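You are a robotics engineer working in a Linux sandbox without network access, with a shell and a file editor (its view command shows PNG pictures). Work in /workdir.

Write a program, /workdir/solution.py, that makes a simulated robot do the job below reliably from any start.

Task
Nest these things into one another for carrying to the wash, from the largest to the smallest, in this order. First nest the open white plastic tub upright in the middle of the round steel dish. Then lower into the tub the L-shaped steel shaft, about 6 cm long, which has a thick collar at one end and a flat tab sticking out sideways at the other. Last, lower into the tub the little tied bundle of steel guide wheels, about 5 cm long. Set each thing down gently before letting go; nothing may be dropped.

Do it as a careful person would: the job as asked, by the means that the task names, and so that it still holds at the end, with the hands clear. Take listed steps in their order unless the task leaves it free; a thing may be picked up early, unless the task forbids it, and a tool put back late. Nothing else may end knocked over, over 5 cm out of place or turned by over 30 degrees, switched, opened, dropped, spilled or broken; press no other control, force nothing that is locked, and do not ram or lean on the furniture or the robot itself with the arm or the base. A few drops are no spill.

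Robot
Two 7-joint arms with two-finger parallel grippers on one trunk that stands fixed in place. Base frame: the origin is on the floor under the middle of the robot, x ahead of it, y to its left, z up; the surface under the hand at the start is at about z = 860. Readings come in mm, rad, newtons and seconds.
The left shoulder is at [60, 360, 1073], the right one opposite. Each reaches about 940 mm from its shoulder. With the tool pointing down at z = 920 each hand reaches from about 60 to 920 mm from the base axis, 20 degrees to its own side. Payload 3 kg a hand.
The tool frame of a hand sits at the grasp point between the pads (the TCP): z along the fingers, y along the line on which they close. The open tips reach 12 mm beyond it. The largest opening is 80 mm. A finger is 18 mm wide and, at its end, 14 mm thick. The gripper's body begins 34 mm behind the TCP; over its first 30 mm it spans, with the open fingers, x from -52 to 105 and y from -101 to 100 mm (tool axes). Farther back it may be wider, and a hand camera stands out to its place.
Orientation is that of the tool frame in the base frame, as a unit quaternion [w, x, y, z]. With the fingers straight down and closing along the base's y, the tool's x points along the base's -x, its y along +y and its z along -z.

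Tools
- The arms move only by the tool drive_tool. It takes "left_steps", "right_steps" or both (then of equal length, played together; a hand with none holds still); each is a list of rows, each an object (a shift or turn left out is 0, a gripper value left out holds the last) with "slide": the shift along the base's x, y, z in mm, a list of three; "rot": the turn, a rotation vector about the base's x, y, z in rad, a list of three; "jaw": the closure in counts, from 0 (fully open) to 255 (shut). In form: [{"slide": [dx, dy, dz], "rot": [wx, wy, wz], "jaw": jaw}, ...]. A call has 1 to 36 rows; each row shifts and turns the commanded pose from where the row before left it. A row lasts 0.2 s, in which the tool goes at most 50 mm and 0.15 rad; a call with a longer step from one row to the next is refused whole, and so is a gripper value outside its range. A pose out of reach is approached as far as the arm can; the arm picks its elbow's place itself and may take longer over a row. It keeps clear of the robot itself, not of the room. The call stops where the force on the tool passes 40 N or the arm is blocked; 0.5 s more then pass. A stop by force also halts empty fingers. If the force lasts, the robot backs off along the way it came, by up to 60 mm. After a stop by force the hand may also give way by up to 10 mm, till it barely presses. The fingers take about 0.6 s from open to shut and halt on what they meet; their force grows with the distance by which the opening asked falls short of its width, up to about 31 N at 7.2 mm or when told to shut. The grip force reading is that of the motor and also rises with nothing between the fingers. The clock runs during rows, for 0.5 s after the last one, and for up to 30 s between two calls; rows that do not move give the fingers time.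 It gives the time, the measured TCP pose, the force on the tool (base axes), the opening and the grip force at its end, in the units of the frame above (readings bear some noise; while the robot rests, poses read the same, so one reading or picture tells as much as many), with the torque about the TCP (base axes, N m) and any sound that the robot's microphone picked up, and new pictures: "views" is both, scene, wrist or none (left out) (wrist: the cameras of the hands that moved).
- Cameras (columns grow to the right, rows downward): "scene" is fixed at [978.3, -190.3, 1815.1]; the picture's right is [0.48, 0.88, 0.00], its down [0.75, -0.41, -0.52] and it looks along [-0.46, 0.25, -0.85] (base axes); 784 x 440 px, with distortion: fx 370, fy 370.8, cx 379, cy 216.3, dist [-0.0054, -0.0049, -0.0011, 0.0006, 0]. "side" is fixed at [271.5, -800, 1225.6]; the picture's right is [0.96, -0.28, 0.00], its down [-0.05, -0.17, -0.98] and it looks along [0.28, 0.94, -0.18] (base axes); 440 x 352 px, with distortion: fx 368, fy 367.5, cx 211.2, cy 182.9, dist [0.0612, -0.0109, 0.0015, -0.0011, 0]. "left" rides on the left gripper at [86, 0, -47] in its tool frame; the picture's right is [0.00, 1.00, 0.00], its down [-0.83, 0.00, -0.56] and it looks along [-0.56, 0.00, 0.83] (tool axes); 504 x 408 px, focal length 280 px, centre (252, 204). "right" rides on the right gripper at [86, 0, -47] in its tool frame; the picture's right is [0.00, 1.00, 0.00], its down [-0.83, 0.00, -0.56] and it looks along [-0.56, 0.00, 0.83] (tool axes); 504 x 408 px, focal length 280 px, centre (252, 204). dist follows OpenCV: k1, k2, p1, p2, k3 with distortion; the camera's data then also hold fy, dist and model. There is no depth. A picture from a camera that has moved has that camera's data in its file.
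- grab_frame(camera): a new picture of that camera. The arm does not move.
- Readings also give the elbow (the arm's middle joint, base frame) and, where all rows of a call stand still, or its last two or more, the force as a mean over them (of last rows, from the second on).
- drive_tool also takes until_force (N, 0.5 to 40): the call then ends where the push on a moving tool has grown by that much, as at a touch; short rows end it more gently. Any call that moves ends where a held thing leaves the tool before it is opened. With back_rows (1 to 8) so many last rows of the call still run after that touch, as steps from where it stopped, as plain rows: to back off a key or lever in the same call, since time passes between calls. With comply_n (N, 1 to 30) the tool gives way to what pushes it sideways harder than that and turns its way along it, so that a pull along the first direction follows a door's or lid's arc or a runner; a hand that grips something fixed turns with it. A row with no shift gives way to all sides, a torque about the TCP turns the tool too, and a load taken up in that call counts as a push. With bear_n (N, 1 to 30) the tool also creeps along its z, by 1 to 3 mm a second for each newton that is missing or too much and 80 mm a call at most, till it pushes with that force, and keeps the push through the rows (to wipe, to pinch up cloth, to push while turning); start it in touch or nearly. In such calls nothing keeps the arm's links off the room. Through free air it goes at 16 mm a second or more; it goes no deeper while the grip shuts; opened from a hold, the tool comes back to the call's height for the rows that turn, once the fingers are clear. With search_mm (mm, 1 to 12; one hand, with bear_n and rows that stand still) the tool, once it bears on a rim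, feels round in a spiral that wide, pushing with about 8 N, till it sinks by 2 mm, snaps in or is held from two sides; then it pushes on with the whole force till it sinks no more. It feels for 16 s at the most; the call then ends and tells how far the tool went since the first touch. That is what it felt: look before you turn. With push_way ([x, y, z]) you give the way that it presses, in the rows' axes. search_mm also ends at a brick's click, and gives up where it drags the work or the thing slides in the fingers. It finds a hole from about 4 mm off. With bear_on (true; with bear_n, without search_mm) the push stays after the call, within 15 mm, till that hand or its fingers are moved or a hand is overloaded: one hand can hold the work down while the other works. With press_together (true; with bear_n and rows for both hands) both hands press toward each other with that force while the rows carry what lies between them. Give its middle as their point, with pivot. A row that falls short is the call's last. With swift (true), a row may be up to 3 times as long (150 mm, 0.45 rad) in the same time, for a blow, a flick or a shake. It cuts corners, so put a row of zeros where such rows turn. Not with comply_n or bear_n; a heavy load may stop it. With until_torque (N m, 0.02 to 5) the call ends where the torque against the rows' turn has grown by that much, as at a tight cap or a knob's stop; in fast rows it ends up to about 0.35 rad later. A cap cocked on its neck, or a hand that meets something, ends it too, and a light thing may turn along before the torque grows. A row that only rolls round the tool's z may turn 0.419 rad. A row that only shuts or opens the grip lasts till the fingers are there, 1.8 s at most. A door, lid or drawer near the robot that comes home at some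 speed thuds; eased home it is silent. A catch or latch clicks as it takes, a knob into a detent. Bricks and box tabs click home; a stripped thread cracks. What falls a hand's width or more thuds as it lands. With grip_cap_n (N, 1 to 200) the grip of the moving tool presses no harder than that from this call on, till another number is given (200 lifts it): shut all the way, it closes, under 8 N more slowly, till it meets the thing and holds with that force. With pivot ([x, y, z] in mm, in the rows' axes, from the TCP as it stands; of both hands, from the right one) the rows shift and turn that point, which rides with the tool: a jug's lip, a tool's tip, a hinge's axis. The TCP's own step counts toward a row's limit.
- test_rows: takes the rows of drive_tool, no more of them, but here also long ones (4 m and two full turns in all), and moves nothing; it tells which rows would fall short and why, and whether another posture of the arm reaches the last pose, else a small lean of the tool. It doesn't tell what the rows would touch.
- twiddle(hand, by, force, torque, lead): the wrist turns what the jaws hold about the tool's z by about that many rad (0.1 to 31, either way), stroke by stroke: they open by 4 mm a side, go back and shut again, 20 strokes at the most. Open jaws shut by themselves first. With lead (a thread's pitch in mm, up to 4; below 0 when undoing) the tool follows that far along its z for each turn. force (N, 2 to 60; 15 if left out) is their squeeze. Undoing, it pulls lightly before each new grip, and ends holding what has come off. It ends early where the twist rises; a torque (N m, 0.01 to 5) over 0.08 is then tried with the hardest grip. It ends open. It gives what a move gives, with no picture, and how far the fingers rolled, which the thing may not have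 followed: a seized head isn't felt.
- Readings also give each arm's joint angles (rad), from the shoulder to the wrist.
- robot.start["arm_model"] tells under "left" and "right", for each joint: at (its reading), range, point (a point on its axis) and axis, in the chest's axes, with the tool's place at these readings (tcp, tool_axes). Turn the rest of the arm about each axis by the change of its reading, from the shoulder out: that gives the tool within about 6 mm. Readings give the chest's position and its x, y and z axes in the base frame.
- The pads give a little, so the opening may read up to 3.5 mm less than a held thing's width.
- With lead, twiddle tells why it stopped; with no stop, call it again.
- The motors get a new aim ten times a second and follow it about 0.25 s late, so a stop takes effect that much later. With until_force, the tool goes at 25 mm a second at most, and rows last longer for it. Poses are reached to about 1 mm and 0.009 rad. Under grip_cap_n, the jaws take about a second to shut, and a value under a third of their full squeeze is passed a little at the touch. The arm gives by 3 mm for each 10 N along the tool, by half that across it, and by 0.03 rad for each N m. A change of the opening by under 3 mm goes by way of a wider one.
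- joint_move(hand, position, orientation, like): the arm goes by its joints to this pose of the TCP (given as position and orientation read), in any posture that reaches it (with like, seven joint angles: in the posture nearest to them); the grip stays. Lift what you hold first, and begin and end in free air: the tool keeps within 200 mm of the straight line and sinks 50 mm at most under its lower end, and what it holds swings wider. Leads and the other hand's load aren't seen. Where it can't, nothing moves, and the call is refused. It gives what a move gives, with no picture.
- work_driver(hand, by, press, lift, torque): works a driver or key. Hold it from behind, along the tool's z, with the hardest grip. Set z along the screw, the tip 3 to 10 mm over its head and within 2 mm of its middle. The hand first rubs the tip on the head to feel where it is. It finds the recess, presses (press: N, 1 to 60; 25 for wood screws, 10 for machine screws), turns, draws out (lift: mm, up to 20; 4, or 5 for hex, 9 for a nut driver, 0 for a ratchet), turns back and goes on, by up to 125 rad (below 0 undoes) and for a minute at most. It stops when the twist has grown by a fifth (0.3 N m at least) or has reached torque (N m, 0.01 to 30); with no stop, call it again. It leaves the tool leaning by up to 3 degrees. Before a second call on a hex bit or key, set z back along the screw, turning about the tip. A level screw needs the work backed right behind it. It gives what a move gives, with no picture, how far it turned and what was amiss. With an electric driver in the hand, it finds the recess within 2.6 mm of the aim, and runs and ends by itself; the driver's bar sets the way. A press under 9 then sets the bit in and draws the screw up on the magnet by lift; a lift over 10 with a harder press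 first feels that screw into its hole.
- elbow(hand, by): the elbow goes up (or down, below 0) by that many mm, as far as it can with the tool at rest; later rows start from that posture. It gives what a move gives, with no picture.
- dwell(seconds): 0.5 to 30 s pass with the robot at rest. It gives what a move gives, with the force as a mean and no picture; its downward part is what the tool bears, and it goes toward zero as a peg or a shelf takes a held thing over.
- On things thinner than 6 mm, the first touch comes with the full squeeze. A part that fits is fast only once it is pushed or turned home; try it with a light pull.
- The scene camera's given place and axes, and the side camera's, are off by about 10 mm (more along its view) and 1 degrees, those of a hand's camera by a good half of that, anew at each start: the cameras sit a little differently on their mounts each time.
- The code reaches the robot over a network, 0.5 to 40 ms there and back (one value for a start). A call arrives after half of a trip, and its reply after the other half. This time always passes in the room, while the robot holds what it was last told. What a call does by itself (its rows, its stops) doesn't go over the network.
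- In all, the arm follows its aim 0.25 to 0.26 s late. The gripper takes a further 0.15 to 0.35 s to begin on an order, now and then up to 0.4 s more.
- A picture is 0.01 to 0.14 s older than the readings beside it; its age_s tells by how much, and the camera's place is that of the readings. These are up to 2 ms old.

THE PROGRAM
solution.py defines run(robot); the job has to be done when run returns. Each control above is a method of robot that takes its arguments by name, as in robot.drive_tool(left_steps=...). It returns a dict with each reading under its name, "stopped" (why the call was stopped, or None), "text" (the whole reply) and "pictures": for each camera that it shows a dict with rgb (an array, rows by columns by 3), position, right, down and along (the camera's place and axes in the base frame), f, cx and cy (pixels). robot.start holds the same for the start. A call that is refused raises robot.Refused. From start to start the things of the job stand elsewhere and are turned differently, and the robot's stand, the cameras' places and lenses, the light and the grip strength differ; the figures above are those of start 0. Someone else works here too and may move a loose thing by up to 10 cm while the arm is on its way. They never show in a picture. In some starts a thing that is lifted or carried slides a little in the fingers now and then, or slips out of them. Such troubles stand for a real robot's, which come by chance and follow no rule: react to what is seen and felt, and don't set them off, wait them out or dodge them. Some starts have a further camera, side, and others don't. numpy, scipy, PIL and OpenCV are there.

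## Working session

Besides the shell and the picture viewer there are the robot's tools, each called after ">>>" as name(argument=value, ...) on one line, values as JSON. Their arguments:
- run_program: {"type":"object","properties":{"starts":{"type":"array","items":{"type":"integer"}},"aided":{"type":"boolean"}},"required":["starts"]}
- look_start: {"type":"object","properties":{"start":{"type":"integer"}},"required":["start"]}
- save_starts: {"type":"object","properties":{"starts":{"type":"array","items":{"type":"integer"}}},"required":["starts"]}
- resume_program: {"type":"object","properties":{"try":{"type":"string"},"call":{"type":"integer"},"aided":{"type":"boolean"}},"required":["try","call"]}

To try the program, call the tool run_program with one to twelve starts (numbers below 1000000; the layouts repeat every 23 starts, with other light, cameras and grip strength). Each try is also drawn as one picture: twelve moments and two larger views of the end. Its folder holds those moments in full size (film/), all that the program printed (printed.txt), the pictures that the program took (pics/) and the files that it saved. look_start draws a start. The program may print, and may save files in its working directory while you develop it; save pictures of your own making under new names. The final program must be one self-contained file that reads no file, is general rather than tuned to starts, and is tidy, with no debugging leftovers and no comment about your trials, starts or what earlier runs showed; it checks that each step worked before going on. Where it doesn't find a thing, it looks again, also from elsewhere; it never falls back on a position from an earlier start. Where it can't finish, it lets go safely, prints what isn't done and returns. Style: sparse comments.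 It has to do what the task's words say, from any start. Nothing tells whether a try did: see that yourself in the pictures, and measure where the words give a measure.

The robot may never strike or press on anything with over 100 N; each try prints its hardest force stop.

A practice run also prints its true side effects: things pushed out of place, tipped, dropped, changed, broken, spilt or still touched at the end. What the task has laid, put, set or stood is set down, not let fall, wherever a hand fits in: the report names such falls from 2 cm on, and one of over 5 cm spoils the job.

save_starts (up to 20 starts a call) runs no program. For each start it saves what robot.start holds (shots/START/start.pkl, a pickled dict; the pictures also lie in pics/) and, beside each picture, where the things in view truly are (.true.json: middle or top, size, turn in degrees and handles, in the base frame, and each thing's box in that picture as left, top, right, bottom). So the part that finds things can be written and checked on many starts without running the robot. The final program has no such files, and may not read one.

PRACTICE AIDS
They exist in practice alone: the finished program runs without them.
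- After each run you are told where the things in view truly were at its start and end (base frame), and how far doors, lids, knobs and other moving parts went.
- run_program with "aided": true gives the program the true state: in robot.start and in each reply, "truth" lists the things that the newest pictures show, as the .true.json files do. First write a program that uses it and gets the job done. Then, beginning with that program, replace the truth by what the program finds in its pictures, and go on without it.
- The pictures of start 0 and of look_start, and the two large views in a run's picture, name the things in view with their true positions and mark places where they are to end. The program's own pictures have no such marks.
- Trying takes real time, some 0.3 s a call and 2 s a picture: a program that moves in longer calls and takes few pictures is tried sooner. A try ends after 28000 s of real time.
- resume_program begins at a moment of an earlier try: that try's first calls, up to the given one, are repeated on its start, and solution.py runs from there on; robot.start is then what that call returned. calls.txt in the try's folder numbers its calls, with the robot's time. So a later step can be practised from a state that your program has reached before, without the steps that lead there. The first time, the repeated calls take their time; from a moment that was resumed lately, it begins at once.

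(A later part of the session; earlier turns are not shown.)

>>> run_program(starts=[19,10,20,11,3], aided=true)

```text
start 19: the program ran to its end; ended at 163 s after 118 calls; force stops 0; side effects: none; picture: runs/015_start19/film.png
truly, at the start (base frame, mm): screw tub middle [553.0, -76.0, 894.0], turned -93.0 degrees; steel parts dish middle [466.0, 191.0, 881.0], turned 85.0 degrees; flag shaft middle [954.0, -124.0, 869.0], turned -9.0 degrees; tied guide wheels middle [885.0, -120.0, 875.0], turned 97.0 degrees; lifting lever middle [679.0, 471.0, 1044.0], turned to 0.0 degrees (shut 0.0, open 30.0); bagged timing belt middle [727.0, -308.0, 865.0], turned 6.0 degrees; gauge spindle middle [689.0, 535.0, 998.0], slid to -0.0 (shut 0.0, open 30.0); bagged adjusting bolt middle [773.0, 62.0, 865.0], turned -7.0 degrees; bagged guide strips middle [806.0, 119.0, 864.0], turned 14.0 degrees; bagged timing belt top middle [781.0, -310.0, 863.0], turned to 0.0 degrees (shut 0.0, open 70.0); socket screw middle [820.0, 82.0, 862.0], turned 157.0 degrees; bagged timing belt middle [759.0, -227.0, 863.0], turned -22.0 degrees; long adjusting screw middle [758.0, -6.0, 866.0], turned -33.0 degrees; round spring post middle [792.0, 29.0, 862.0], turned 171.0 degrees; round spring post middle [778.0, 16.0, 862.0], turned -174.0 degrees; bagged timing belt middle [720.0, -180.0, 865.0], turned 16.0 degrees
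truly, at the end (base frame, mm): screw tub middle [467.0, 190.0, 908.0], turned -71.0 degrees; steel parts dish middle [466.0, 191.0, 881.0], turned 85.0 degrees; flag shaft middle [472.0, 202.0, 885.0], turned 25.0 degrees; tied guide wheels middle [465.0, 214.0, 895.0], turned 9.0 degrees; lifting lever middle [679.0, 471.0, 1044.0], turned to 0.0 degrees (shut 0.0, open 30.0); bagged adjusting bolt middle [773.0, 62.0, 865.0], turned -7.0 degrees; long adjusting screw middle [758.0, -6.0, 866.0], turned -33.0 degrees; gauge spindle middle [689.0, 535.0, 998.0], slid to -0.0 (shut 0.0, open 30.0); short adjusting bolt middle [758.0, -14.0, 864.0], turned -25.0 degrees; short adjusting bolt middle [740.0, -40.0, 863.0], turned -112.0 degrees
truly, parts that move: lifting lever turns from 0 (shut) to 30 (open) degrees: 0 at the start, 0 to 0 on the way, 0 at the end; gauge spindle slides from 0 (shut) to 30 (open) mm: -0 at the start, -0 to -0 on the way, -0 at the end; bagged timing belt top turns from 0 (shut) to 70 (open) degrees: 0 at the start, 0 to 0 on the way, 0 at the end; bagged timing belt top turns from 0 (shut) to 70 (open) degrees: 0 at the start, 0 to 0 on the way, 0 at the end; bagged timing belt top turns from 0 (shut) to 70 (open) degrees: 0 at the start, 0 to 0 on the way, 0 at the end; bagged timing belt top turns from 0 (shut) to 70 (open) degrees: -0 at the start, -0 to -0 on the way, -0 at the end; bagged timing belt top turns from 0 (shut) to 70 (open) degrees: 0 at the start, 0 to 0 on the way, 0 at the end; gauge zero key slides from 0 (shut) to 2 (open) mm: -0 at the start, -0 to -0 on the way, -0 at the end

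start 10: the program ran to its end; ended at 206 s after 144 calls; force stops 0; side effects: none; picture: runs/015_start10/film.png
truly, at the start (base frame, mm): screw tub middle [511.0, -64.0, 894.0], turned -68.0 degrees; steel parts dish middle [428.0, 220.0, 881.0], turned -71.0 degrees; flag shaft middle [954.0, -174.0, 869.0], turned -9.0 degrees; tied guide wheels middle [885.0, -170.0, 875.0], turned 97.0 degrees; lifting lever middle [679.0, 421.0, 1044.0], turned to 0.0 degrees (shut 0.0, open 30.0); bagged guide strips middle [806.0, 69.0, 864.0], turned 14.0 degrees; bagged adjusting bolt middle [773.0, 12.0, 865.0], turned -7.0 degrees; bagged guide strips top middle [845.0, 81.0, 862.0], turned to 0.0 degrees (shut 0.0, open 70.0); socket screw middle [820.0, 32.0, 862.0], turned 157.0 degrees; bagged pink foam middle [878.0, 153.0, 871.0], turned -92.0 degrees; bagged adjusting bolt top middle [811.0, 9.0, 863.0], turned to 0.3 degrees (shut 0.0, open 70.0); bagged pink foam top middle [877.0, 109.0, 864.0], turned to 0.0 degrees (shut 0.0, open 70.0); socket screw middle [839.0, 20.0, 862.0], turned -95.0 degrees; round spring post middle [792.0, -21.0, 862.0], turned 171.0 degrees; socket screw middle [834.0, 9.0, 864.0], turned -16.0 degrees; round spring post middle [778.0, -34.0, 862.0], turned -174.0 degrees
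truly, at the end (base frame, mm): screw tub middle [426.0, 218.0, 908.0], turned -47.0 degrees; steel parts dish middle [428.0, 220.0, 881.0], turned -71.0 degrees; flag shaft middle [429.0, 230.0, 885.0], turned 30.0 degrees; tied guide wheels middle [422.0, 244.0, 895.0], turned 14.0 degrees; lifting lever middle [679.0, 421.0, 1044.0], turned to 0.0 degrees (shut 0.0, open 30.0); gauge spindle middle [689.0, 485.0, 998.0], slid to -0.0 (shut 0.0, open 30.0)
truly, parts that move: lifting lever turns from 0 (shut) to 30 (open) degrees: 0 at the start, 0 to 0 on the way, 0 at the end; bagged guide strips top turns from 0 (shut) to 70 (open) degrees: 0 at the start, 0 to 0 on the way, 0 at the end; bagged adjusting bolt top turns from 0 (shut) to 70 (open) degrees: 0.3 at the start, 0.3 to 0.3 on the way, 0.3 at the end; bagged pink foam top turns from 0 (shut) to 70 (open) degrees: 0 at the start, 0 to 0 on the way, 0 at the end; bagged timing belt top turns from 0 (shut) to 70 (open) degrees: 0 at the start, 0 to 0 on the way, 0 at the end; gauge spindle slides from 0 (shut) to 30 (open) mm: -0 at the start, -0 to -0 on the way, -0 at the end; bagged timing belt top turns from 0 (shut) to 70 (open) degrees: 0 at the start, 0 to 0 on the way, 0 at the end; bagged timing belt top turns from 0 (shut) to 70 (open) degrees: 0 at the start, 0 to 0 on the way, 0 at the end

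start 20: the program ran to its end; ended at 163 s after 126 calls; force stops 0; side effects: none; picture: runs/015_start20/film.png
truly, at the start (base frame, mm): screw tub middle [424.0, -53.0, 894.0], turned -30.0 degrees; steel parts dish middle [442.0, 182.0, 881.0], turned 92.0 degrees; flag shaft middle [904.0, -124.0, 869.0], turned -9.0 degrees; tied guide wheels middle [835.0, -120.0, 875.0], turned 97.0 degrees; lifting lever middle [629.0, 471.0, 1044.0], turned to 0.0 degrees (shut 0.0, open 30.0); bagged adjusting bolt middle [723.0, 62.0, 865.0], turned -7.0 degrees; bagged guide strips middle [756.0, 119.0, 864.0], turned 14.0 degrees; gauge spindle middle [639.0, 535.0, 998.0], slid to -0.0 (shut 0.0, open 30.0); gauge zero key middle [630.0, 535.0, 985.0], slid to -0.0 (shut 0.0, open 2.0); long adjusting screw middle [708.0, -6.0, 866.0], turned -33.0 degrees; round spring post middle [728.0, 16.0, 862.0], turned -174.0 degrees; short adjusting bolt middle [708.0, -14.0, 864.0], turned -25.0 degrees; round spring post middle [742.0, 29.0, 862.0], turned 171.0 degrees; long adjusting screw middle [728.0, 10.0, 863.0], turned -173.0 degrees; bagged timing belt middle [677.0, -309.0, 865.0], turned 6.0 degrees; bagged timing belt middle [670.0, -180.0, 865.0], turned 16.0 degrees
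truly, at the end (base frame, mm): screw tub middle [444.0, 181.0, 908.0], turned 27.0 degrees; steel parts dish middle [442.0, 182.0, 881.0], turned 92.0 degrees; flag shaft middle [435.0, 169.0, 887.0], turned -149.0 degrees; tied guide wheels middle [437.0, 203.0, 893.0], turned 32.0 degrees; lifting lever middle [629.0, 471.0, 1044.0], turned to 0.0 degrees (shut 0.0, open 30.0); gauge spindle middle [639.0, 535.0, 998.0], slid to -0.0 (shut 0.0, open 30.0); gauge zero key middle [630.0, 535.0, 985.0], slid to -0.0 (shut 0.0, open 2.0); bagged adjusting bolt middle [723.0, 62.0, 865.0], turned -7.0 degrees; long adjusting screw middle [708.0, -6.0, 866.0], turned -33.0 degrees; short adjusting bolt middle [708.0, -14.0, 864.0], turned -25.0 degrees; short adjusting bolt middle [690.0, -40.0, 863.0], turned -112.0 degrees; bagged guide strips middle [756.0, 119.0, 864.0], turned 14.0 degrees; round spring post middle [728.0, 16.0, 862.0], turned -174.0 degrees; hex spring post middle [696.0, -47.0, 863.0], turned -109.0 degrees; socket screw middle [702.0, -41.0, 865.0], turned 71.0 degrees; long adjusting screw middle [728.0, 10.0, 863.0], turned -173.0 degrees
truly, parts that move: lifting lever turns from 0 (shut) to 30 (open) degrees: 0 at the start, 0 to 0 on the way, 0 at the end; gauge spindle slides from 0 (shut) to 30 (open) mm: -0 at the start, -0 to -0 on the way, -0 at the end; gauge zero key slides from 0 (shut) to 2 (open) mm: -0 at the start, -0 to -0 on the way, -0 at the end; bagged timing belt top turns from 0 (shut) to 70 (open) degrees: 0 at the start, 0 to 0 on the way, 0 at the end; bagged timing belt top turns from 0 (shut) to 70 (open) degrees: 0 at the start, 0 to 0 on the way, 0 at the end; bagged timing belt top turns from 0 (shut) to 70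 (open) degrees: 0 at the start, 0 to 0 on the way, 0 at the end; bagged timing belt top turns from 0 (shut) to 70 (open) degrees: 0 at the start, 0 to 0 on the way, 0 at the end; bagged timing belt top turns from 0 (shut) to 70 (open) degrees: -0 at the start, -0 to -0 on the way, -0 at the end

start 11: the program ran to its end; ended at 122 s after 89 calls; force stops 0; side effects: guide wheels was dropped, not set down; tied guide wheels was let fall 7 cm into its place; picture: runs/015_start11/film.png
truly, at the start (base frame, mm): screw tub middle [333.0, -66.0, 894.0], turned -152.0 degrees; steel parts dish middle [438.0, 234.0, 881.0], turned -58.0 degrees; flag shaft middle [854.0, -174.0, 869.0], turned -9.0 degrees; tied guide wheels middle [785.0, -170.0, 875.0], turned 97.0 degrees; lifting lever middle [579.0, 421.0, 1044.0], turned to 0.0 degrees (shut 0.0, open 30.0); bagged guide strips middle [706.0, 69.0, 864.0], turned 14.0 degrees; bagged pink foam middle [778.0, 153.0, 871.0], turned -92.0 degrees; bagged guide strips top middle [745.0, 81.0, 862.0], turned to 0.0 degrees (shut 0.0, open 70.0); bagged adjusting bolt middle [673.0, 12.0, 865.0], turned -7.0 degrees; bagged timing belt middle [620.0, -230.0, 865.0], turned 16.0 degrees; bagged timing belt middle [659.0, -277.0, 863.0], turned -22.0 degrees; bagged pink foam top middle [777.0, 109.0, 864.0], turned to 0.0 degrees (shut 0.0, open 70.0); socket screw middle [720.0, 32.0, 862.0], turned 157.0 degrees; bagged timing belt middle [627.0, -358.0, 865.0], turned 6.0 degrees; bagged timing belt top middle [667.0, -216.0, 863.0], turned to 0.0 degrees (shut 0.0, open 70.0); bagged adjusting bolt top middle [711.0, 9.0, 863.0], turned to 0.3 degrees (shut 0.0, open 70.0)
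truly, at the end (base frame, mm): screw tub middle [438.0, 233.0, 908.0], turned -84.0 degrees; steel parts dish middle [438.0, 234.0, 881.0], turned -58.0 degrees; flag shaft middle [443.0, 248.0, 885.0], turned 29.0 degrees; tied guide wheels middle [447.0, 217.0, 893.0], turned 28.0 degrees; lifting lever middle [579.0, 421.0, 1044.0], turned to 0.0 degrees (shut 0.0, open 30.0); gauge spindle middle [589.0, 485.0, 998.0], slid to -0.0 (shut 0.0, open 30.0); height gauge middle [615.0, 485.0, 967.0], turned -90.0 degrees; bagged adjusting bolt middle [673.0, 12.0, 865.0], turned -7.0 degrees; bagged guide strips middle [706.0, 69.0, 864.0], turned 14.0 degrees; long adjusting screw middle [658.0, -56.0, 866.0], turned -33.0 degrees; short adjusting bolt middle [658.0, -64.0, 864.0], turned -25.0 degrees; socket screw middle [720.0, 32.0, 862.0], turned 157.0 degrees; round spring post middle [678.0, -34.0, 862.0], turned -174.0 degrees; bagged guide strips top middle [745.0, 81.0, 862.0], turned to 0.0 degrees (shut 0.0, open 70.0); bagged adjusting bolt top middle [711.0, 9.0, 863.0], turned to 0.3 degrees (shut 0.0, open 70.0); round spring post middle [692.0, -21.0, 862.0], turned 171.0 degrees
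truly, parts that move: lifting lever turns from 0 (shut) to 30 (open) degrees: 0 at the start, 0 to 0 on the way, 0 at the end; bagged guide strips top turns from 0 (shut) to 70 (open) degrees: 0 at the start, 0 to 0 on the way, 0 at the end; bagged pink foam top turns from 0 (shut) to 70 (open) degrees: 0 at the start, 0 to 0 on the way, 0 at the end; bagged timing belt top turns from 0 (shut) to 70 (open) degrees: 0 at the start, 0 to 0 on the way, 0 at the end; bagged adjusting bolt top turns from 0 (shut) to 70 (open) degrees: 0.3 at the start, 0.3 to 0.3 on the way, 0.3 at the end; bagged timing belt top turns from 0 (shut) to 70 (open) degrees: 0 at the start, 0 to 0 on the way, 0 at the end; bagged timing belt top turns from 0 (shut) to 70 (open) degrees: 0 at the start, 0 to 0 on the way, 0 at the end; bagged timing belt top turns from 0 (shut) to 70 (open) degrees: 0 at the start, 0 to 0 on the way, 0 at the end
Trouble: the thing slipped out of the fingers
The wheels fell into the tub.

start 3: the program ran to its end; ended at 148 s after 108 calls; force stops 0; side effects: none; picture: runs/015_start3/film.png
truly, at the start (base frame, mm): screw tub middle [458.0, -45.0, 894.0], turned 91.0 degrees; steel parts dish middle [412.0, 289.0, 881.0], turned -85.0 degrees; flag shaft middle [904.0, -124.0, 869.0], turned -9.0 degrees; tied guide wheels middle [835.0, -120.0, 875.0], turned 97.0 degrees; lifting lever middle [629.0, 471.0, 1044.0], turned to 0.0 degrees (shut 0.0, open 30.0); bagged timing belt middle [670.0, -180.0, 865.0], turned 16.0 degrees; bagged timing belt middle [666.0, -108.0, 867.0], turned -11.0 degrees; bagged timing belt top middle [717.0, -166.0, 863.0], turned to 0.0 degrees (shut 0.0, open 70.0); bagged timing belt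 middle [709.0, -227.0, 863.0], turned -22.0 degrees; bagged timing belt middle [677.0, -308.0, 865.0], turned 6.0 degrees; bagged timing belt top middle [718.0, -114.0, 866.0], turned to 0.0 degrees (shut 0.0, open 70.0); hex spring post middle [696.0, -46.0, 863.0], turned -109.0 degrees; short adjusting bolt middle [690.0, -40.0, 863.0], turned -112.0 degrees; socket screw middle [702.0, -40.0, 865.0], turned 71.0 degrees; socket screw middle [707.0, -52.0, 862.0], turned 83.0 degrees; socket screw middle [705.0, -28.0, 862.0], turned 113.0 degrees
truly, at the end (base frame, mm): screw tub middle [411.0, 288.0, 908.0], turned 116.0 degrees; steel parts dish middle [412.0, 289.0, 881.0], turned -85.0 degrees; flag shaft middle [403.0, 275.0, 885.0], turned -134.0 degrees; tied guide wheels middle [414.0, 266.0, 895.0], turned 16.0 degrees; lifting lever middle [629.0, 471.0, 1044.0], turned to 0.0 degrees (shut 0.0, open 30.0); gauge spindle middle [639.0, 535.0, 998.0], slid to -0.0 (shut 0.0, open 30.0); height gauge middle [665.0, 535.0, 967.0], turned -90.0 degrees; bagged adjusting bolt middle [723.0, 62.0, 865.0], turned -7.0 degrees; bagged guide strips middle [756.0, 119.0, 864.0], turned 14.0 degrees
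truly, parts that move: lifting lever turns from 0 (shut) to 30 (open) degrees: 0 at the start, 0 to 0 on the way, 0 at the end; bagged timing belt top turns from 0 (shut) to 70 (open) degrees: 0 at the start, 0 to 0 on the way, 0 at the end; bagged timing belt top turns from 0 (shut) to 70 (open) degrees: 0 at the start, 0 to 0 on the way, 0 at the end; gauge spindle slides from 0 (shut) to 30 (open) mm: -0 at the start, -0 to -0 on the way, -0 at the end; gauge zero key slides from 0 (shut) to 2 (open) mm: -0 at the start, -0 to -0 on the way, -0 at the end; bagged timing belt top turns from 0 (shut) to 70 (open) degrees: 0 at the start, 0 to 0 on the way, 0 at the end; bagged timing belt top turns from 0 (shut) to 70 (open) degrees: 0 at the start, 0 to 0 on the way, 0 at the end; bagged timing belt top turns from 0 (shut) to 70 (open) degrees: -0 at the start, -0 to -0 on the way, -0 at the end
Trouble: the thing slipped out of the fingers
```

```bash
cd /workdir && cat build.sh && sh build.sh final && wc -l solution.py && sed -n 1,420p solution.py
```

```text
cd /workdir
if [ "$1" = final ]; then cat src/[a-g]_*.py | grep -v '^ *note(' > solution.py; else cat src/[a-g]_*.py src/z_debug.py > solution.py; fi
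python3 -m py_compile solution.py
1081 solution.py
"""Nest the tub in the steel dish, then lower the shaft and the wheel bundle into the tub."""
from itertools import combinations, product
from types import SimpleNamespace

import cv2
import numpy as np
from scipy.optimize import least_squares, minimize
from scipy.spatial.transform import Rotation

TABLE = 860.0
TUB_RADIUS, TUB_HEIGHT, TUB_FLOOR = 51.0, 67.0, 4.0
DISH_RADIUS, DISH_HEIGHT, DISH_FLOOR = 74.5, 42.0, 14.0
UP = np.array([0.0, 0.0, 1.0])
rad = np.radians


class Trouble(Exception):
    """A step did not work out; the message says which."""


def turn(vector):
    return Rotation.from_rotvec(vector).as_matrix()


def heading(angle):
    return np.array([np.cos(angle), np.sin(angle), 0.0])


def wrap(angle):
    return (angle + np.pi) % (2 * np.pi) - np.pi


def at(point, z):
    return np.array([point[0], point[1], z], float)


def apart(a, b):
    return float(np.hypot(a[0] - b[0], a[1] - b[1]))


def circle(radius, count):
    angles = np.linspace(0, 2 * np.pi, count, endpoint=False)
    return radius * np.stack([np.cos(angles), np.sin(angles), 0 * angles], 1)


# ---------------------------------------------------------------- pictures

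def blur(image, sigma):
    return cv2.GaussianBlur(image, (0, 0), sigma)


def sample(image, pixels):
    grid = np.ascontiguousarray(pixels, np.float32)
    values = cv2.remap(image, grid.reshape(-1, grid.shape[-2], 2), None, cv2.INTER_LINEAR,
                       borderMode=cv2.BORDER_REPLICATE)
    return values.reshape(grid.shape[:-1])


class View:
    """A picture of a hand camera, with the geometry to go between pixels and the room."""

    def __init__(self, picture, gap, mount, wood=None):
        colour = np.log(blur(picture["rgb"].astype(np.float32), 0.7) + 12)
        self.light, self.blue = colour.mean(2), colour[..., 2].copy()
        self.warmth = colour[..., 0] - colour[..., 2]
        self.f, self.gap, self.covered = picture["f"], gap, None
        self.centre = np.array([picture["cx"], picture["cy"]]) - 0.5
        u, _, vt = np.linalg.svd(np.array([picture[k] for k in ("right", "down", "along")]).T)
        self.given = np.array(picture["position"], float), u @ vt
        self.adjust(mount, wood)

    def adjust(self, mount, wood=None):
        place, axes = self.given
        self.eye, self.axes = place + axes @ mount[:3], axes @ turn(mount[3:6])
        self.tip_row = self.centre[1] + self.f * (31 - mount[1]) / (92 - mount[2])
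        if wood is not None:
            glare = (self.blue - np.log(235)) / 0.08
            self.solid = np.clip(np.maximum((wood - self.warmth - 0.09) / 0.10, glare), 0, 1).astype(np.float32)

    def pixel(self, points):
        local = (np.asarray(points) - self.eye) @ self.axes
        return self.centre + self.f * local[..., :2] / np.maximum(local[..., 2:], 1e-3)

    def point(self, pixels, z):
        rays = np.insert((pixels - self.centre) / self.f, 2, 1.0, axis=-1) @ self.axes.T
        return self.eye + rays * (z - self.eye[2]) / rays[..., 2:]

    def cover(self, points):
        """Leave out what lies behind a held thing with these corners."""
        self.covered = np.zeros(self.light.shape, np.float32)
        hull = cv2.convexHull(np.int32(np.clip(self.pixel(points), -3000, 3000)))
        cv2.fillConvexPoly(self.covered, hull, 1.0)
        cv2.polylines(self.covered, [hull], True, 1.0, 9)

    def shows(self, pixels):
        u, v = pixels[..., 0], pixels[..., 1]
        height, width = self.light.shape
        clear = (v < self.tip_row) | (np.abs(u - self.centre[0]) < 1.3 * self.gap - 22)
        if self.covered is not None:
            clear &= sample(self.covered, pixels) < 0.5
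        return clear & (u > 2) & (u < width - 3) & (v > 2) & (v < height - 3)


class Plan:
    """A level grid over the bench, on which pictures are laid out as seen from above."""

    def __init__(self, low, high, cell):
        self.low, self.cell = np.array(low[:2], float), cell
        self.xy = np.stack(np.meshgrid(*(np.arange(low[k], high[k], cell) for k in (0, 1))), -1)

    def pixels(self, view, z):
        return view.pixel(np.insert(self.xy, 2, z, axis=-1))

    def read(self, image, points):
        return sample(image, (points[..., :2] - self.low) / self.cell)

    def peaks(self, score, count, spacing):
        score = score.copy()
        for _ in range(count):
            _, best, _, (column, row) = cv2.minMaxLoc(score)
            if best <= 0:
                return
            yield row, column
            cv2.circle(score, (column, row), int(spacing / self.cell), 0, -1)


def match_grain(plan, first, second, reach):
    """Pairs of places at which two plans show the same patch of wood grain."""
    (a, a_ok), (b, b_ok), half = first, second, 24
    found = []
    for row, column in product(*(range(2 * half, n - 2 * half, half) for n in a.shape)):
        if min(a_ok[row, column], b_ok[row, column]) < 0.9:
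            continue
        patch, window = (image[row - r:row + r + 1, column - r:column + r + 1]
                         for image, r in ((a, half), (b, half + reach)))
        fit = cv2.matchTemplate(window, patch, cv2.TM_CCOEFF_NORMED)
        _, best, _, (u, v) = cv2.minMaxLoc(fit)
        if best > 0.45 and 0 < u < 2 * reach and 0 < v < 2 * reach:
            fine = [(p - q) / (2 * (p + q - 2 * best) - 1e-9) for p, q in
                    ((fit[v, u - 1], fit[v, u + 1]), (fit[v - 1, u], fit[v + 1, u]))]
            shift = (np.array([u, v]) + fine - reach) * plan.cell
            found.append([plan.xy[row, column], plan.xy[row, column] + shift])
    return np.array(found)


def calibrate(views, middle):
    """How the camera sits on its mount, the bench's height and the warmth of its wood."""
    plan = Plan(middle - 330, middle + 330, 1.0)
    pixels = [plan.pixels(view, TABLE) for view in views]
    warm = np.concatenate([sample(v.warmth, p)[v.shows(p)] for v, p in zip(views, pixels)])
    wood = float(np.median(warm[warm > np.percentile(warm, 80) - 0.15]))
    spread = np.array([6, 6, 8, 0.01, 0.01, 0.01, 3])
    guess, pairs = np.zeros(7), []

    def misses(values):
        z = TABLE + values[6]
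        for view in views:
            view.adjust(values)
        gaps = [(a.point(pa, z) - b.point(pb, z))[:, :2].ravel() for a, pa, b, pb in pairs]
        return np.concatenate(gaps + [0.5 * values / spread])

    for reach in (22, 5):
        z, grains = TABLE + guess[6], []
        for view in views:
            view.adjust(guess, wood)
            grid = plan.pixels(view, z)
            bare = view.shows(grid) & (sample(view.solid, grid) < 0.5)
            bare = cv2.erode(bare.astype(np.float32), np.ones((9, 9)))
            light = sample(view.light, grid)
            grains.append(((blur(light, 1.2) - blur(light, 5)) * bare, cv2.blur(bare, (49, 49))))
        pairs = []
        for i, j in combinations(range(len(views)), 2):
            found = match_grain(plan, grains[i], grains[j], reach)
            if len(found):
                found = np.insert(found, 2, z, axis=-1)
                pairs.append((views[i], views[i].pixel(found[:, 0]),
                              views[j], views[j].pixel(found[:, 1])))
        for scale in (3.0, 0.7):
            guess = least_squares(misses, guess, loss="cauchy", f_scale=scale, x_scale=spread).x
    agreeing = int(np.sum(np.abs(misses(guess)[:-7]) < 1.5)) // 2
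    for view in views:
        view.adjust(guess, wood)
    return guess[:6], TABLE + guess[6], wood, agreeing


def climb(score, start, steps):
    """The best parameters near the given ones, and their score."""
    start, steps = np.array(start, float), np.array(steps, float)
    simplex = np.vstack([np.zeros(len(steps)), np.eye(len(steps))])
    best = minimize(lambda x: -score(start + x * steps), simplex[0], method="Nelder-Mead",
                    options=dict(initial_simplex=simplex, xatol=0.04, fatol=1e-3, maxfev=400))
    return start + best.x * steps, -best.fun


# ---------------------------------------------------------------- the tub and the dish

def rim_marks(view, name, centre, width):
    """How well the picture shows the rim's edge and its bright lip there (0 to 1), and the share in view."""
    radius = TUB_RADIUS - 0.7 if name == "tub" else DISH_RADIUS
    ring = circle(1.0, 120)
    middle = view.pixel(centre + ring * radius)
    outward = view.pixel(centre + ring * (radius + 1)) - middle
    outward *= 1.3 * width / np.maximum(np.linalg.norm(outward, axis=1, keepdims=True), 1e-6)
    seen = view.shows(middle)
    if name == "tub":
        inner, crest, outer = sample(view.blue, middle + np.multiply.outer([-2, 0, 2], outward))
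        edge = np.tanh((np.maximum(inner, crest) - outer) / 0.3)
        lip = np.tanh(np.maximum(crest - inner, 0) / 0.15) * (crest > outer - 0.1)
    else:
        sides = np.stack([middle - outward, middle + outward])
        (warm_in, warm_out), (blue_in, blue_out) = sample(view.warmth, sides), sample(view.blue, sides)
        edge = lip = np.tanh(np.maximum(warm_out - warm_in, 0) / 0.2 + np.abs(blue_in - blue_out) / 1.2)
    count = max(seen.sum(), 40)
    return edge[seen].sum() / count, lip[seen].sum() / count, seen.mean()


def fit_rim(view, name, guess):
    """The upright rim near the guess. Its height is free, since its size tells the range."""
    def score(centre, width=1.0, slack=3.0):
        edge, lip, _ = rim_marks(view, name, centre, width)
        return (edge if width > 1 else (edge + lip) / 2) - 0.002 * ((centre[2] - guess[2]) / slack) ** 2

    rough, _ = climb(lambda centre: score(centre, 3.0), guess, [3.0] * 3)
    near = max((guess + shift for shift in product(*[(-2.4, -1.2, 0, 1.2, 2.4)] * 2, (-1.5, 1.5))), key=score)
    centre, _ = max((climb(score, start, [1.0] * 3) for start in (rough, near)), key=lambda fit: fit[1])
    edge, lip, seen = rim_marks(view, name, centre, 1.0)
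    return SimpleNamespace(centre=centre, score=score(centre, slack=1.0), seen=seen, lipped=lip > 0.47 * edge)


def find_rim(view, name, z, low, high):
    """Matches for the tub's or the dish's rim at height z within a patch of the bench, best first."""
    radius = TUB_RADIUS if name == "tub" else DISH_RADIUS
    plan = Plan(np.array(low[:2]) - 90, np.array(high[:2]) + 90, 2.0)
    grid = plan.pixels(view, z)
    seen = view.shows(grid).astype(np.float32)
    solid = sample(view.solid, grid)
    blue = blur(sample(cv2.dilate(view.blue, np.ones((3, 3))), grid) - sample(view.warmth, grid), 0.7)
    slope = cv2.Sobel(blue, -1, 1, 0) + 1j * cv2.Sobel(blue, -1, 0, 1)
    edges = seen * slope ** 2 / (np.abs(slope) ** 2 + 0.1)
    span = np.arange(-44, 45) * plan.cell
    offset = span[None] + 1j * span[:, None]
    band = np.exp(-0.5 * ((np.abs(offset) - radius) / 1.5) ** 2)
    disc = np.abs(offset) < radius - 3

    def mean(image, kernel, total):
        return cv2.filter2D(np.float32(image), -1, np.float32(kernel / total), borderType=0)

    facing = band * np.exp(2j * np.angle(offset))
    round_edge = mean(edges.real, facing.real, band.sum()) + mean(edges.imag, facing.imag, band.sum())
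    filled = mean(solid * seen + (1 - seen), disc, disc.sum())
    score = round_edge * filled ** 2
    score[(plan.xy < low[:2]).any(-1) | (plan.xy > high[:2]).any(-1)] = 0
    fits = []
    for place in [plan.xy[cell] for cell in plan.peaks(score, 4, 10)] + [np.add(low[:2], high[:2]) / 2]:
        fit = fit_rim(view, name, at(place, z))
        fit.score *= plan.read(filled, fit.centre[None]).item()
        fit.rank = fit.score * (0.2 + plan.read(score, fit.centre[None]).item())
        fits.append(fit)
    return sorted(fits, key=lambda fit: -fit.rank)


# ---------------------------------------------------------------- the shaft and the wheels

def cylinder(middle, axis, radius, length):
    """Points on both rims of a cylinder whose axis runs along x (0), y (1) or z (2)."""
    ends = [circle(radius, 24) + UP * side * length / 2 for side in (-1, 1)]
    return np.roll(np.vstack(ends), axis + 1, axis=1) + middle


def laid(solids, tilt):
    """The solids turned by the rotation vector and dropped onto z = 0."""
    solids = [points @ turn(tilt).T for points in solids]
    return [points - UP * min(p[:, 2].min() for p in solids) for points in solids]


# The shaft runs along x from the middle of its collar; the bundle's x is its middle wheel's axle.
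TAB = np.array([[28, 0], [28.5, 18], [31, 29.5], [35.5, 31.5], [39, 29], [40.5, 20], [41.5, 0]])
SHAFT = [cylinder([0, 0, 0], 0, 9.2, 11), cylinder([21.5, 0, 0], 0, 5.5, 43), np.insert(TAB, 2, 0, axis=1)]
WHEELS = [cylinder([0, 0, 19.5], 0, 9.6, 6), cylinder([13, 0, 12], 2, 9.7, 5),
          cylinder([-12, -1.4, 12], 2, 9.7, 5), cylinder([9.7, 4.3, 4], 2, 9.7, 5),
          cylinder([-10.5, 1, 4], 2, 9.7, 5)]


# The ways in which each part lies on the bench.
RESTS = {
    "shaft": [laid([points * [1, side, 1] for points in SHAFT], [0, 0.12, 0]) for side in (1, -1)],
    "wheels": [WHEELS],
}


def outline(view, solids):
    """Points on the outline of the solids as the camera sees it, and its outward normals in pixels."""
    hulls, points, normals, owner = [], [], [], []
    for index, solid in enumerate(solids):
        pixels = view.pixel(solid).astype(np.float32)
        order = cv2.convexHull(pixels, returnPoints=False)[:, 0]
        corners, flat = solid[np.append(order, order[0])], pixels[np.append(order, order[0])]
        sides = np.diff(flat, axis=0)
        lengths = np.linalg.norm(sides, axis=1)
        facing = sides[:, ::-1] * [1, -1] / lengths[:, None]
        hulls.append((flat[:-1], facing))
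        run = np.append(0, np.cumsum(lengths))
        marks = np.arange(0, run[-1], 1.2 * view.f / np.linalg.norm(solid[0] - view.eye))
        points.append(np.stack([np.interp(marks, run, corners[:, k]) for k in range(3)], 1))
        normals.append(facing[np.searchsorted(run, marks, "right") - 1])
        owner.append(np.full(len(marks), index))
    points, normals, owner = np.vstack(points), np.vstack(normals), np.concatenate(owner)
    outside, keep = view.pixel(points) + normals, np.ones(len(points), bool)
    for index, (corners, facing) in enumerate(hulls):
        keep &= (owner == index) | (np.einsum("pck,ck->pc", outside[:, None] - corners, facing).max(1) > 0)
    return points[keep], normals[keep]


def posed(points, pose, z):
    return points @ turn(UP * pose[2]).T + at(pose, z)


def part_scorer(view, solids, pose, z, width):
    """A function that rates poses near this one by how well the part's outline fits the picture."""
    points, normals = outline(view, [posed(solid, pose, z) for solid in solids])
    body = (points - at(pose, z)) @ turn(UP * pose[2])
    normals = normals * max(1.0, width * view.f / np.linalg.norm(at(pose, z) - view.eye))
    along = normals[:, ::-1] * [1, -1]
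    offsets = np.stack([-normals, normals, -along, along])

    def score(trial):
        middle = view.pixel(posed(body, trial, z))
        solid, light = sample(view.solid, middle + offsets[:2]), sample(view.light, middle + offsets)
        across, lengthwise = np.abs(light[0] - light[1]), np.abs(light[2] - light[3])
        edge = np.tanh(np.maximum(across - 1.5 * lengthwise, 0) / 0.2)
        value = solid[0] * (1 - solid[1]) + 0.6 * solid[0] * solid[1] * edge + 0.25 * edge
        return float(np.mean(value * view.shows(middle)) / 1.25)
    return score


def fit_part(view, name, solids, pose, z):
    for width, step in ((3.0, 3.0), (1.5, 1.5), (1.0, 0.7)):
        pose, score = climb(part_scorer(view, solids, pose, z, width), pose, [step, step, step * 0.05])
    return SimpleNamespace(name=name, solids=solids, pose=pose, score=score, base=z)


def find_part(view, name, z, around, radius):
    """Poses of the part within the radius, best first."""
    plan = Plan(np.array(around[:2]) - radius - 50, np.array(around[:2]) + radius + 50, 1.5)
    grid = plan.pixels(view, z + 9)
    solid = sample(view.solid, grid) * view.shows(grid)
    far = np.linalg.norm(plan.xy - around[:2], axis=-1) > radius
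    slope = (np.array(around[:2]) - view.eye[:2]) / (view.eye[2] - z)
    fits = []
    for solids in RESTS[name]:
        yaws, scores = rad(np.arange(0, 360, 12)), []
        for yaw in yaws:
            shape = np.zeros((75, 75), np.uint8)
            for points in solids:
                points = posed(points, (0, 0, yaw), -9)
                cells = (points[:, :2] + points[:, 2:] * slope) / plan.cell + 37
                cv2.fillConvexPoly(shape, cv2.convexHull(np.int32(cells * 16)), 1, shift=4)
            halo = cv2.dilate(shape, cv2.getStructuringElement(cv2.MORPH_ELLIPSE, (7, 7))) - shape
            inside, outside = (cv2.filter2D(solid, -1, np.float32(k / k.sum())) for k in (shape, halo))
            scores.append(inside * (1 - 0.8 * outside))
        best, which = np.max(scores, 0), np.argmax(scores, 0)
        best[far] = 0
        for row, column in plan.peaks(best, 7, 8):
            fits.append(fit_part(view, name, solids, [*plan.xy[row, column], yaws[which[row, column]]], z))
    return sorted(fits, key=lambda fit: -fit.score)


# ---------------------------------------------------------------- the arms

CAMERA = np.array([86.0, 0.0, -47.0])
TIP, PLAY = 12.0, 4.5
TWIST_RANGE = (-0.2, 4.4)


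def tool_axes(facing, lean):
    """The tool with its camera side toward `facing` and its fingers leaning along the vector `lean`."""
    return turn([lean[1], -lean[0], 0]) @ turn(UP * facing) @ np.diag([1.0, -1.0, -1.0])


def facing_and_lean(axes):
    lean = at(axes[:2, 2], 0)
    lean *= np.arccos(min(1.0, -axes[2, 2])) / max(np.linalg.norm(lean), 1e-9)
    level = turn([-lean[1], lean[0], 0]) @ axes
    return np.arctan2(level[1, 0], level[0, 0]), lean


class Arm:
    def __init__(self, robot, side):
        self.robot, self.side, self.sign = robot, side, 1 if side == "right" else -1
        self.shoulder = np.array(robot.start["arm_model"][side]["point"][0]) + robot.start["chest position"]
        self.mount, self.table, self.wood = np.zeros(6), TABLE, None
        self.grasped = None
        self.aim = None
        self.read(robot.start)

    def read(self, reply):
        w, x, y, z = reply[self.side + "_orientation"]
        self.pos = np.array(reply[self.side + "_position"], float)
        self.axes = Rotation.from_quat([x, y, z, w]).as_matrix()
        self.gap = reply[self.side + "_opening"]
        self.joints = reply[self.side + "_joint angles"]
        if self.aim is None or reply["stopped"] or self.astray():
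            facing, lean = facing_and_lean(self.axes)
            rough = self.bearing(self.pos) - self.sign * (self.joints[6] + np.pi)
            self.aim = self.pos, rough + wrap(facing - rough), lean

    def astray(self):
        pos, facing, lean = self.aim
        angle = Rotation.from_matrix(tool_axes(facing, lean) @ self.axes.T).magnitude()
        return np.linalg.norm(pos - self.pos) > 7 or angle > 0.05

    def bearing(self, point):
        return np.arctan2(point[1] - self.shoulder[1], point[0] - self.shoulder[0])

    def facing(self, point, twist):
        return self.bearing(point) - self.sign * twist

    def twist(self, point, facing):
        """How far the last joint is turned from the posture with the camera on the far side."""
        middle = np.mean(TWIST_RANGE)
```

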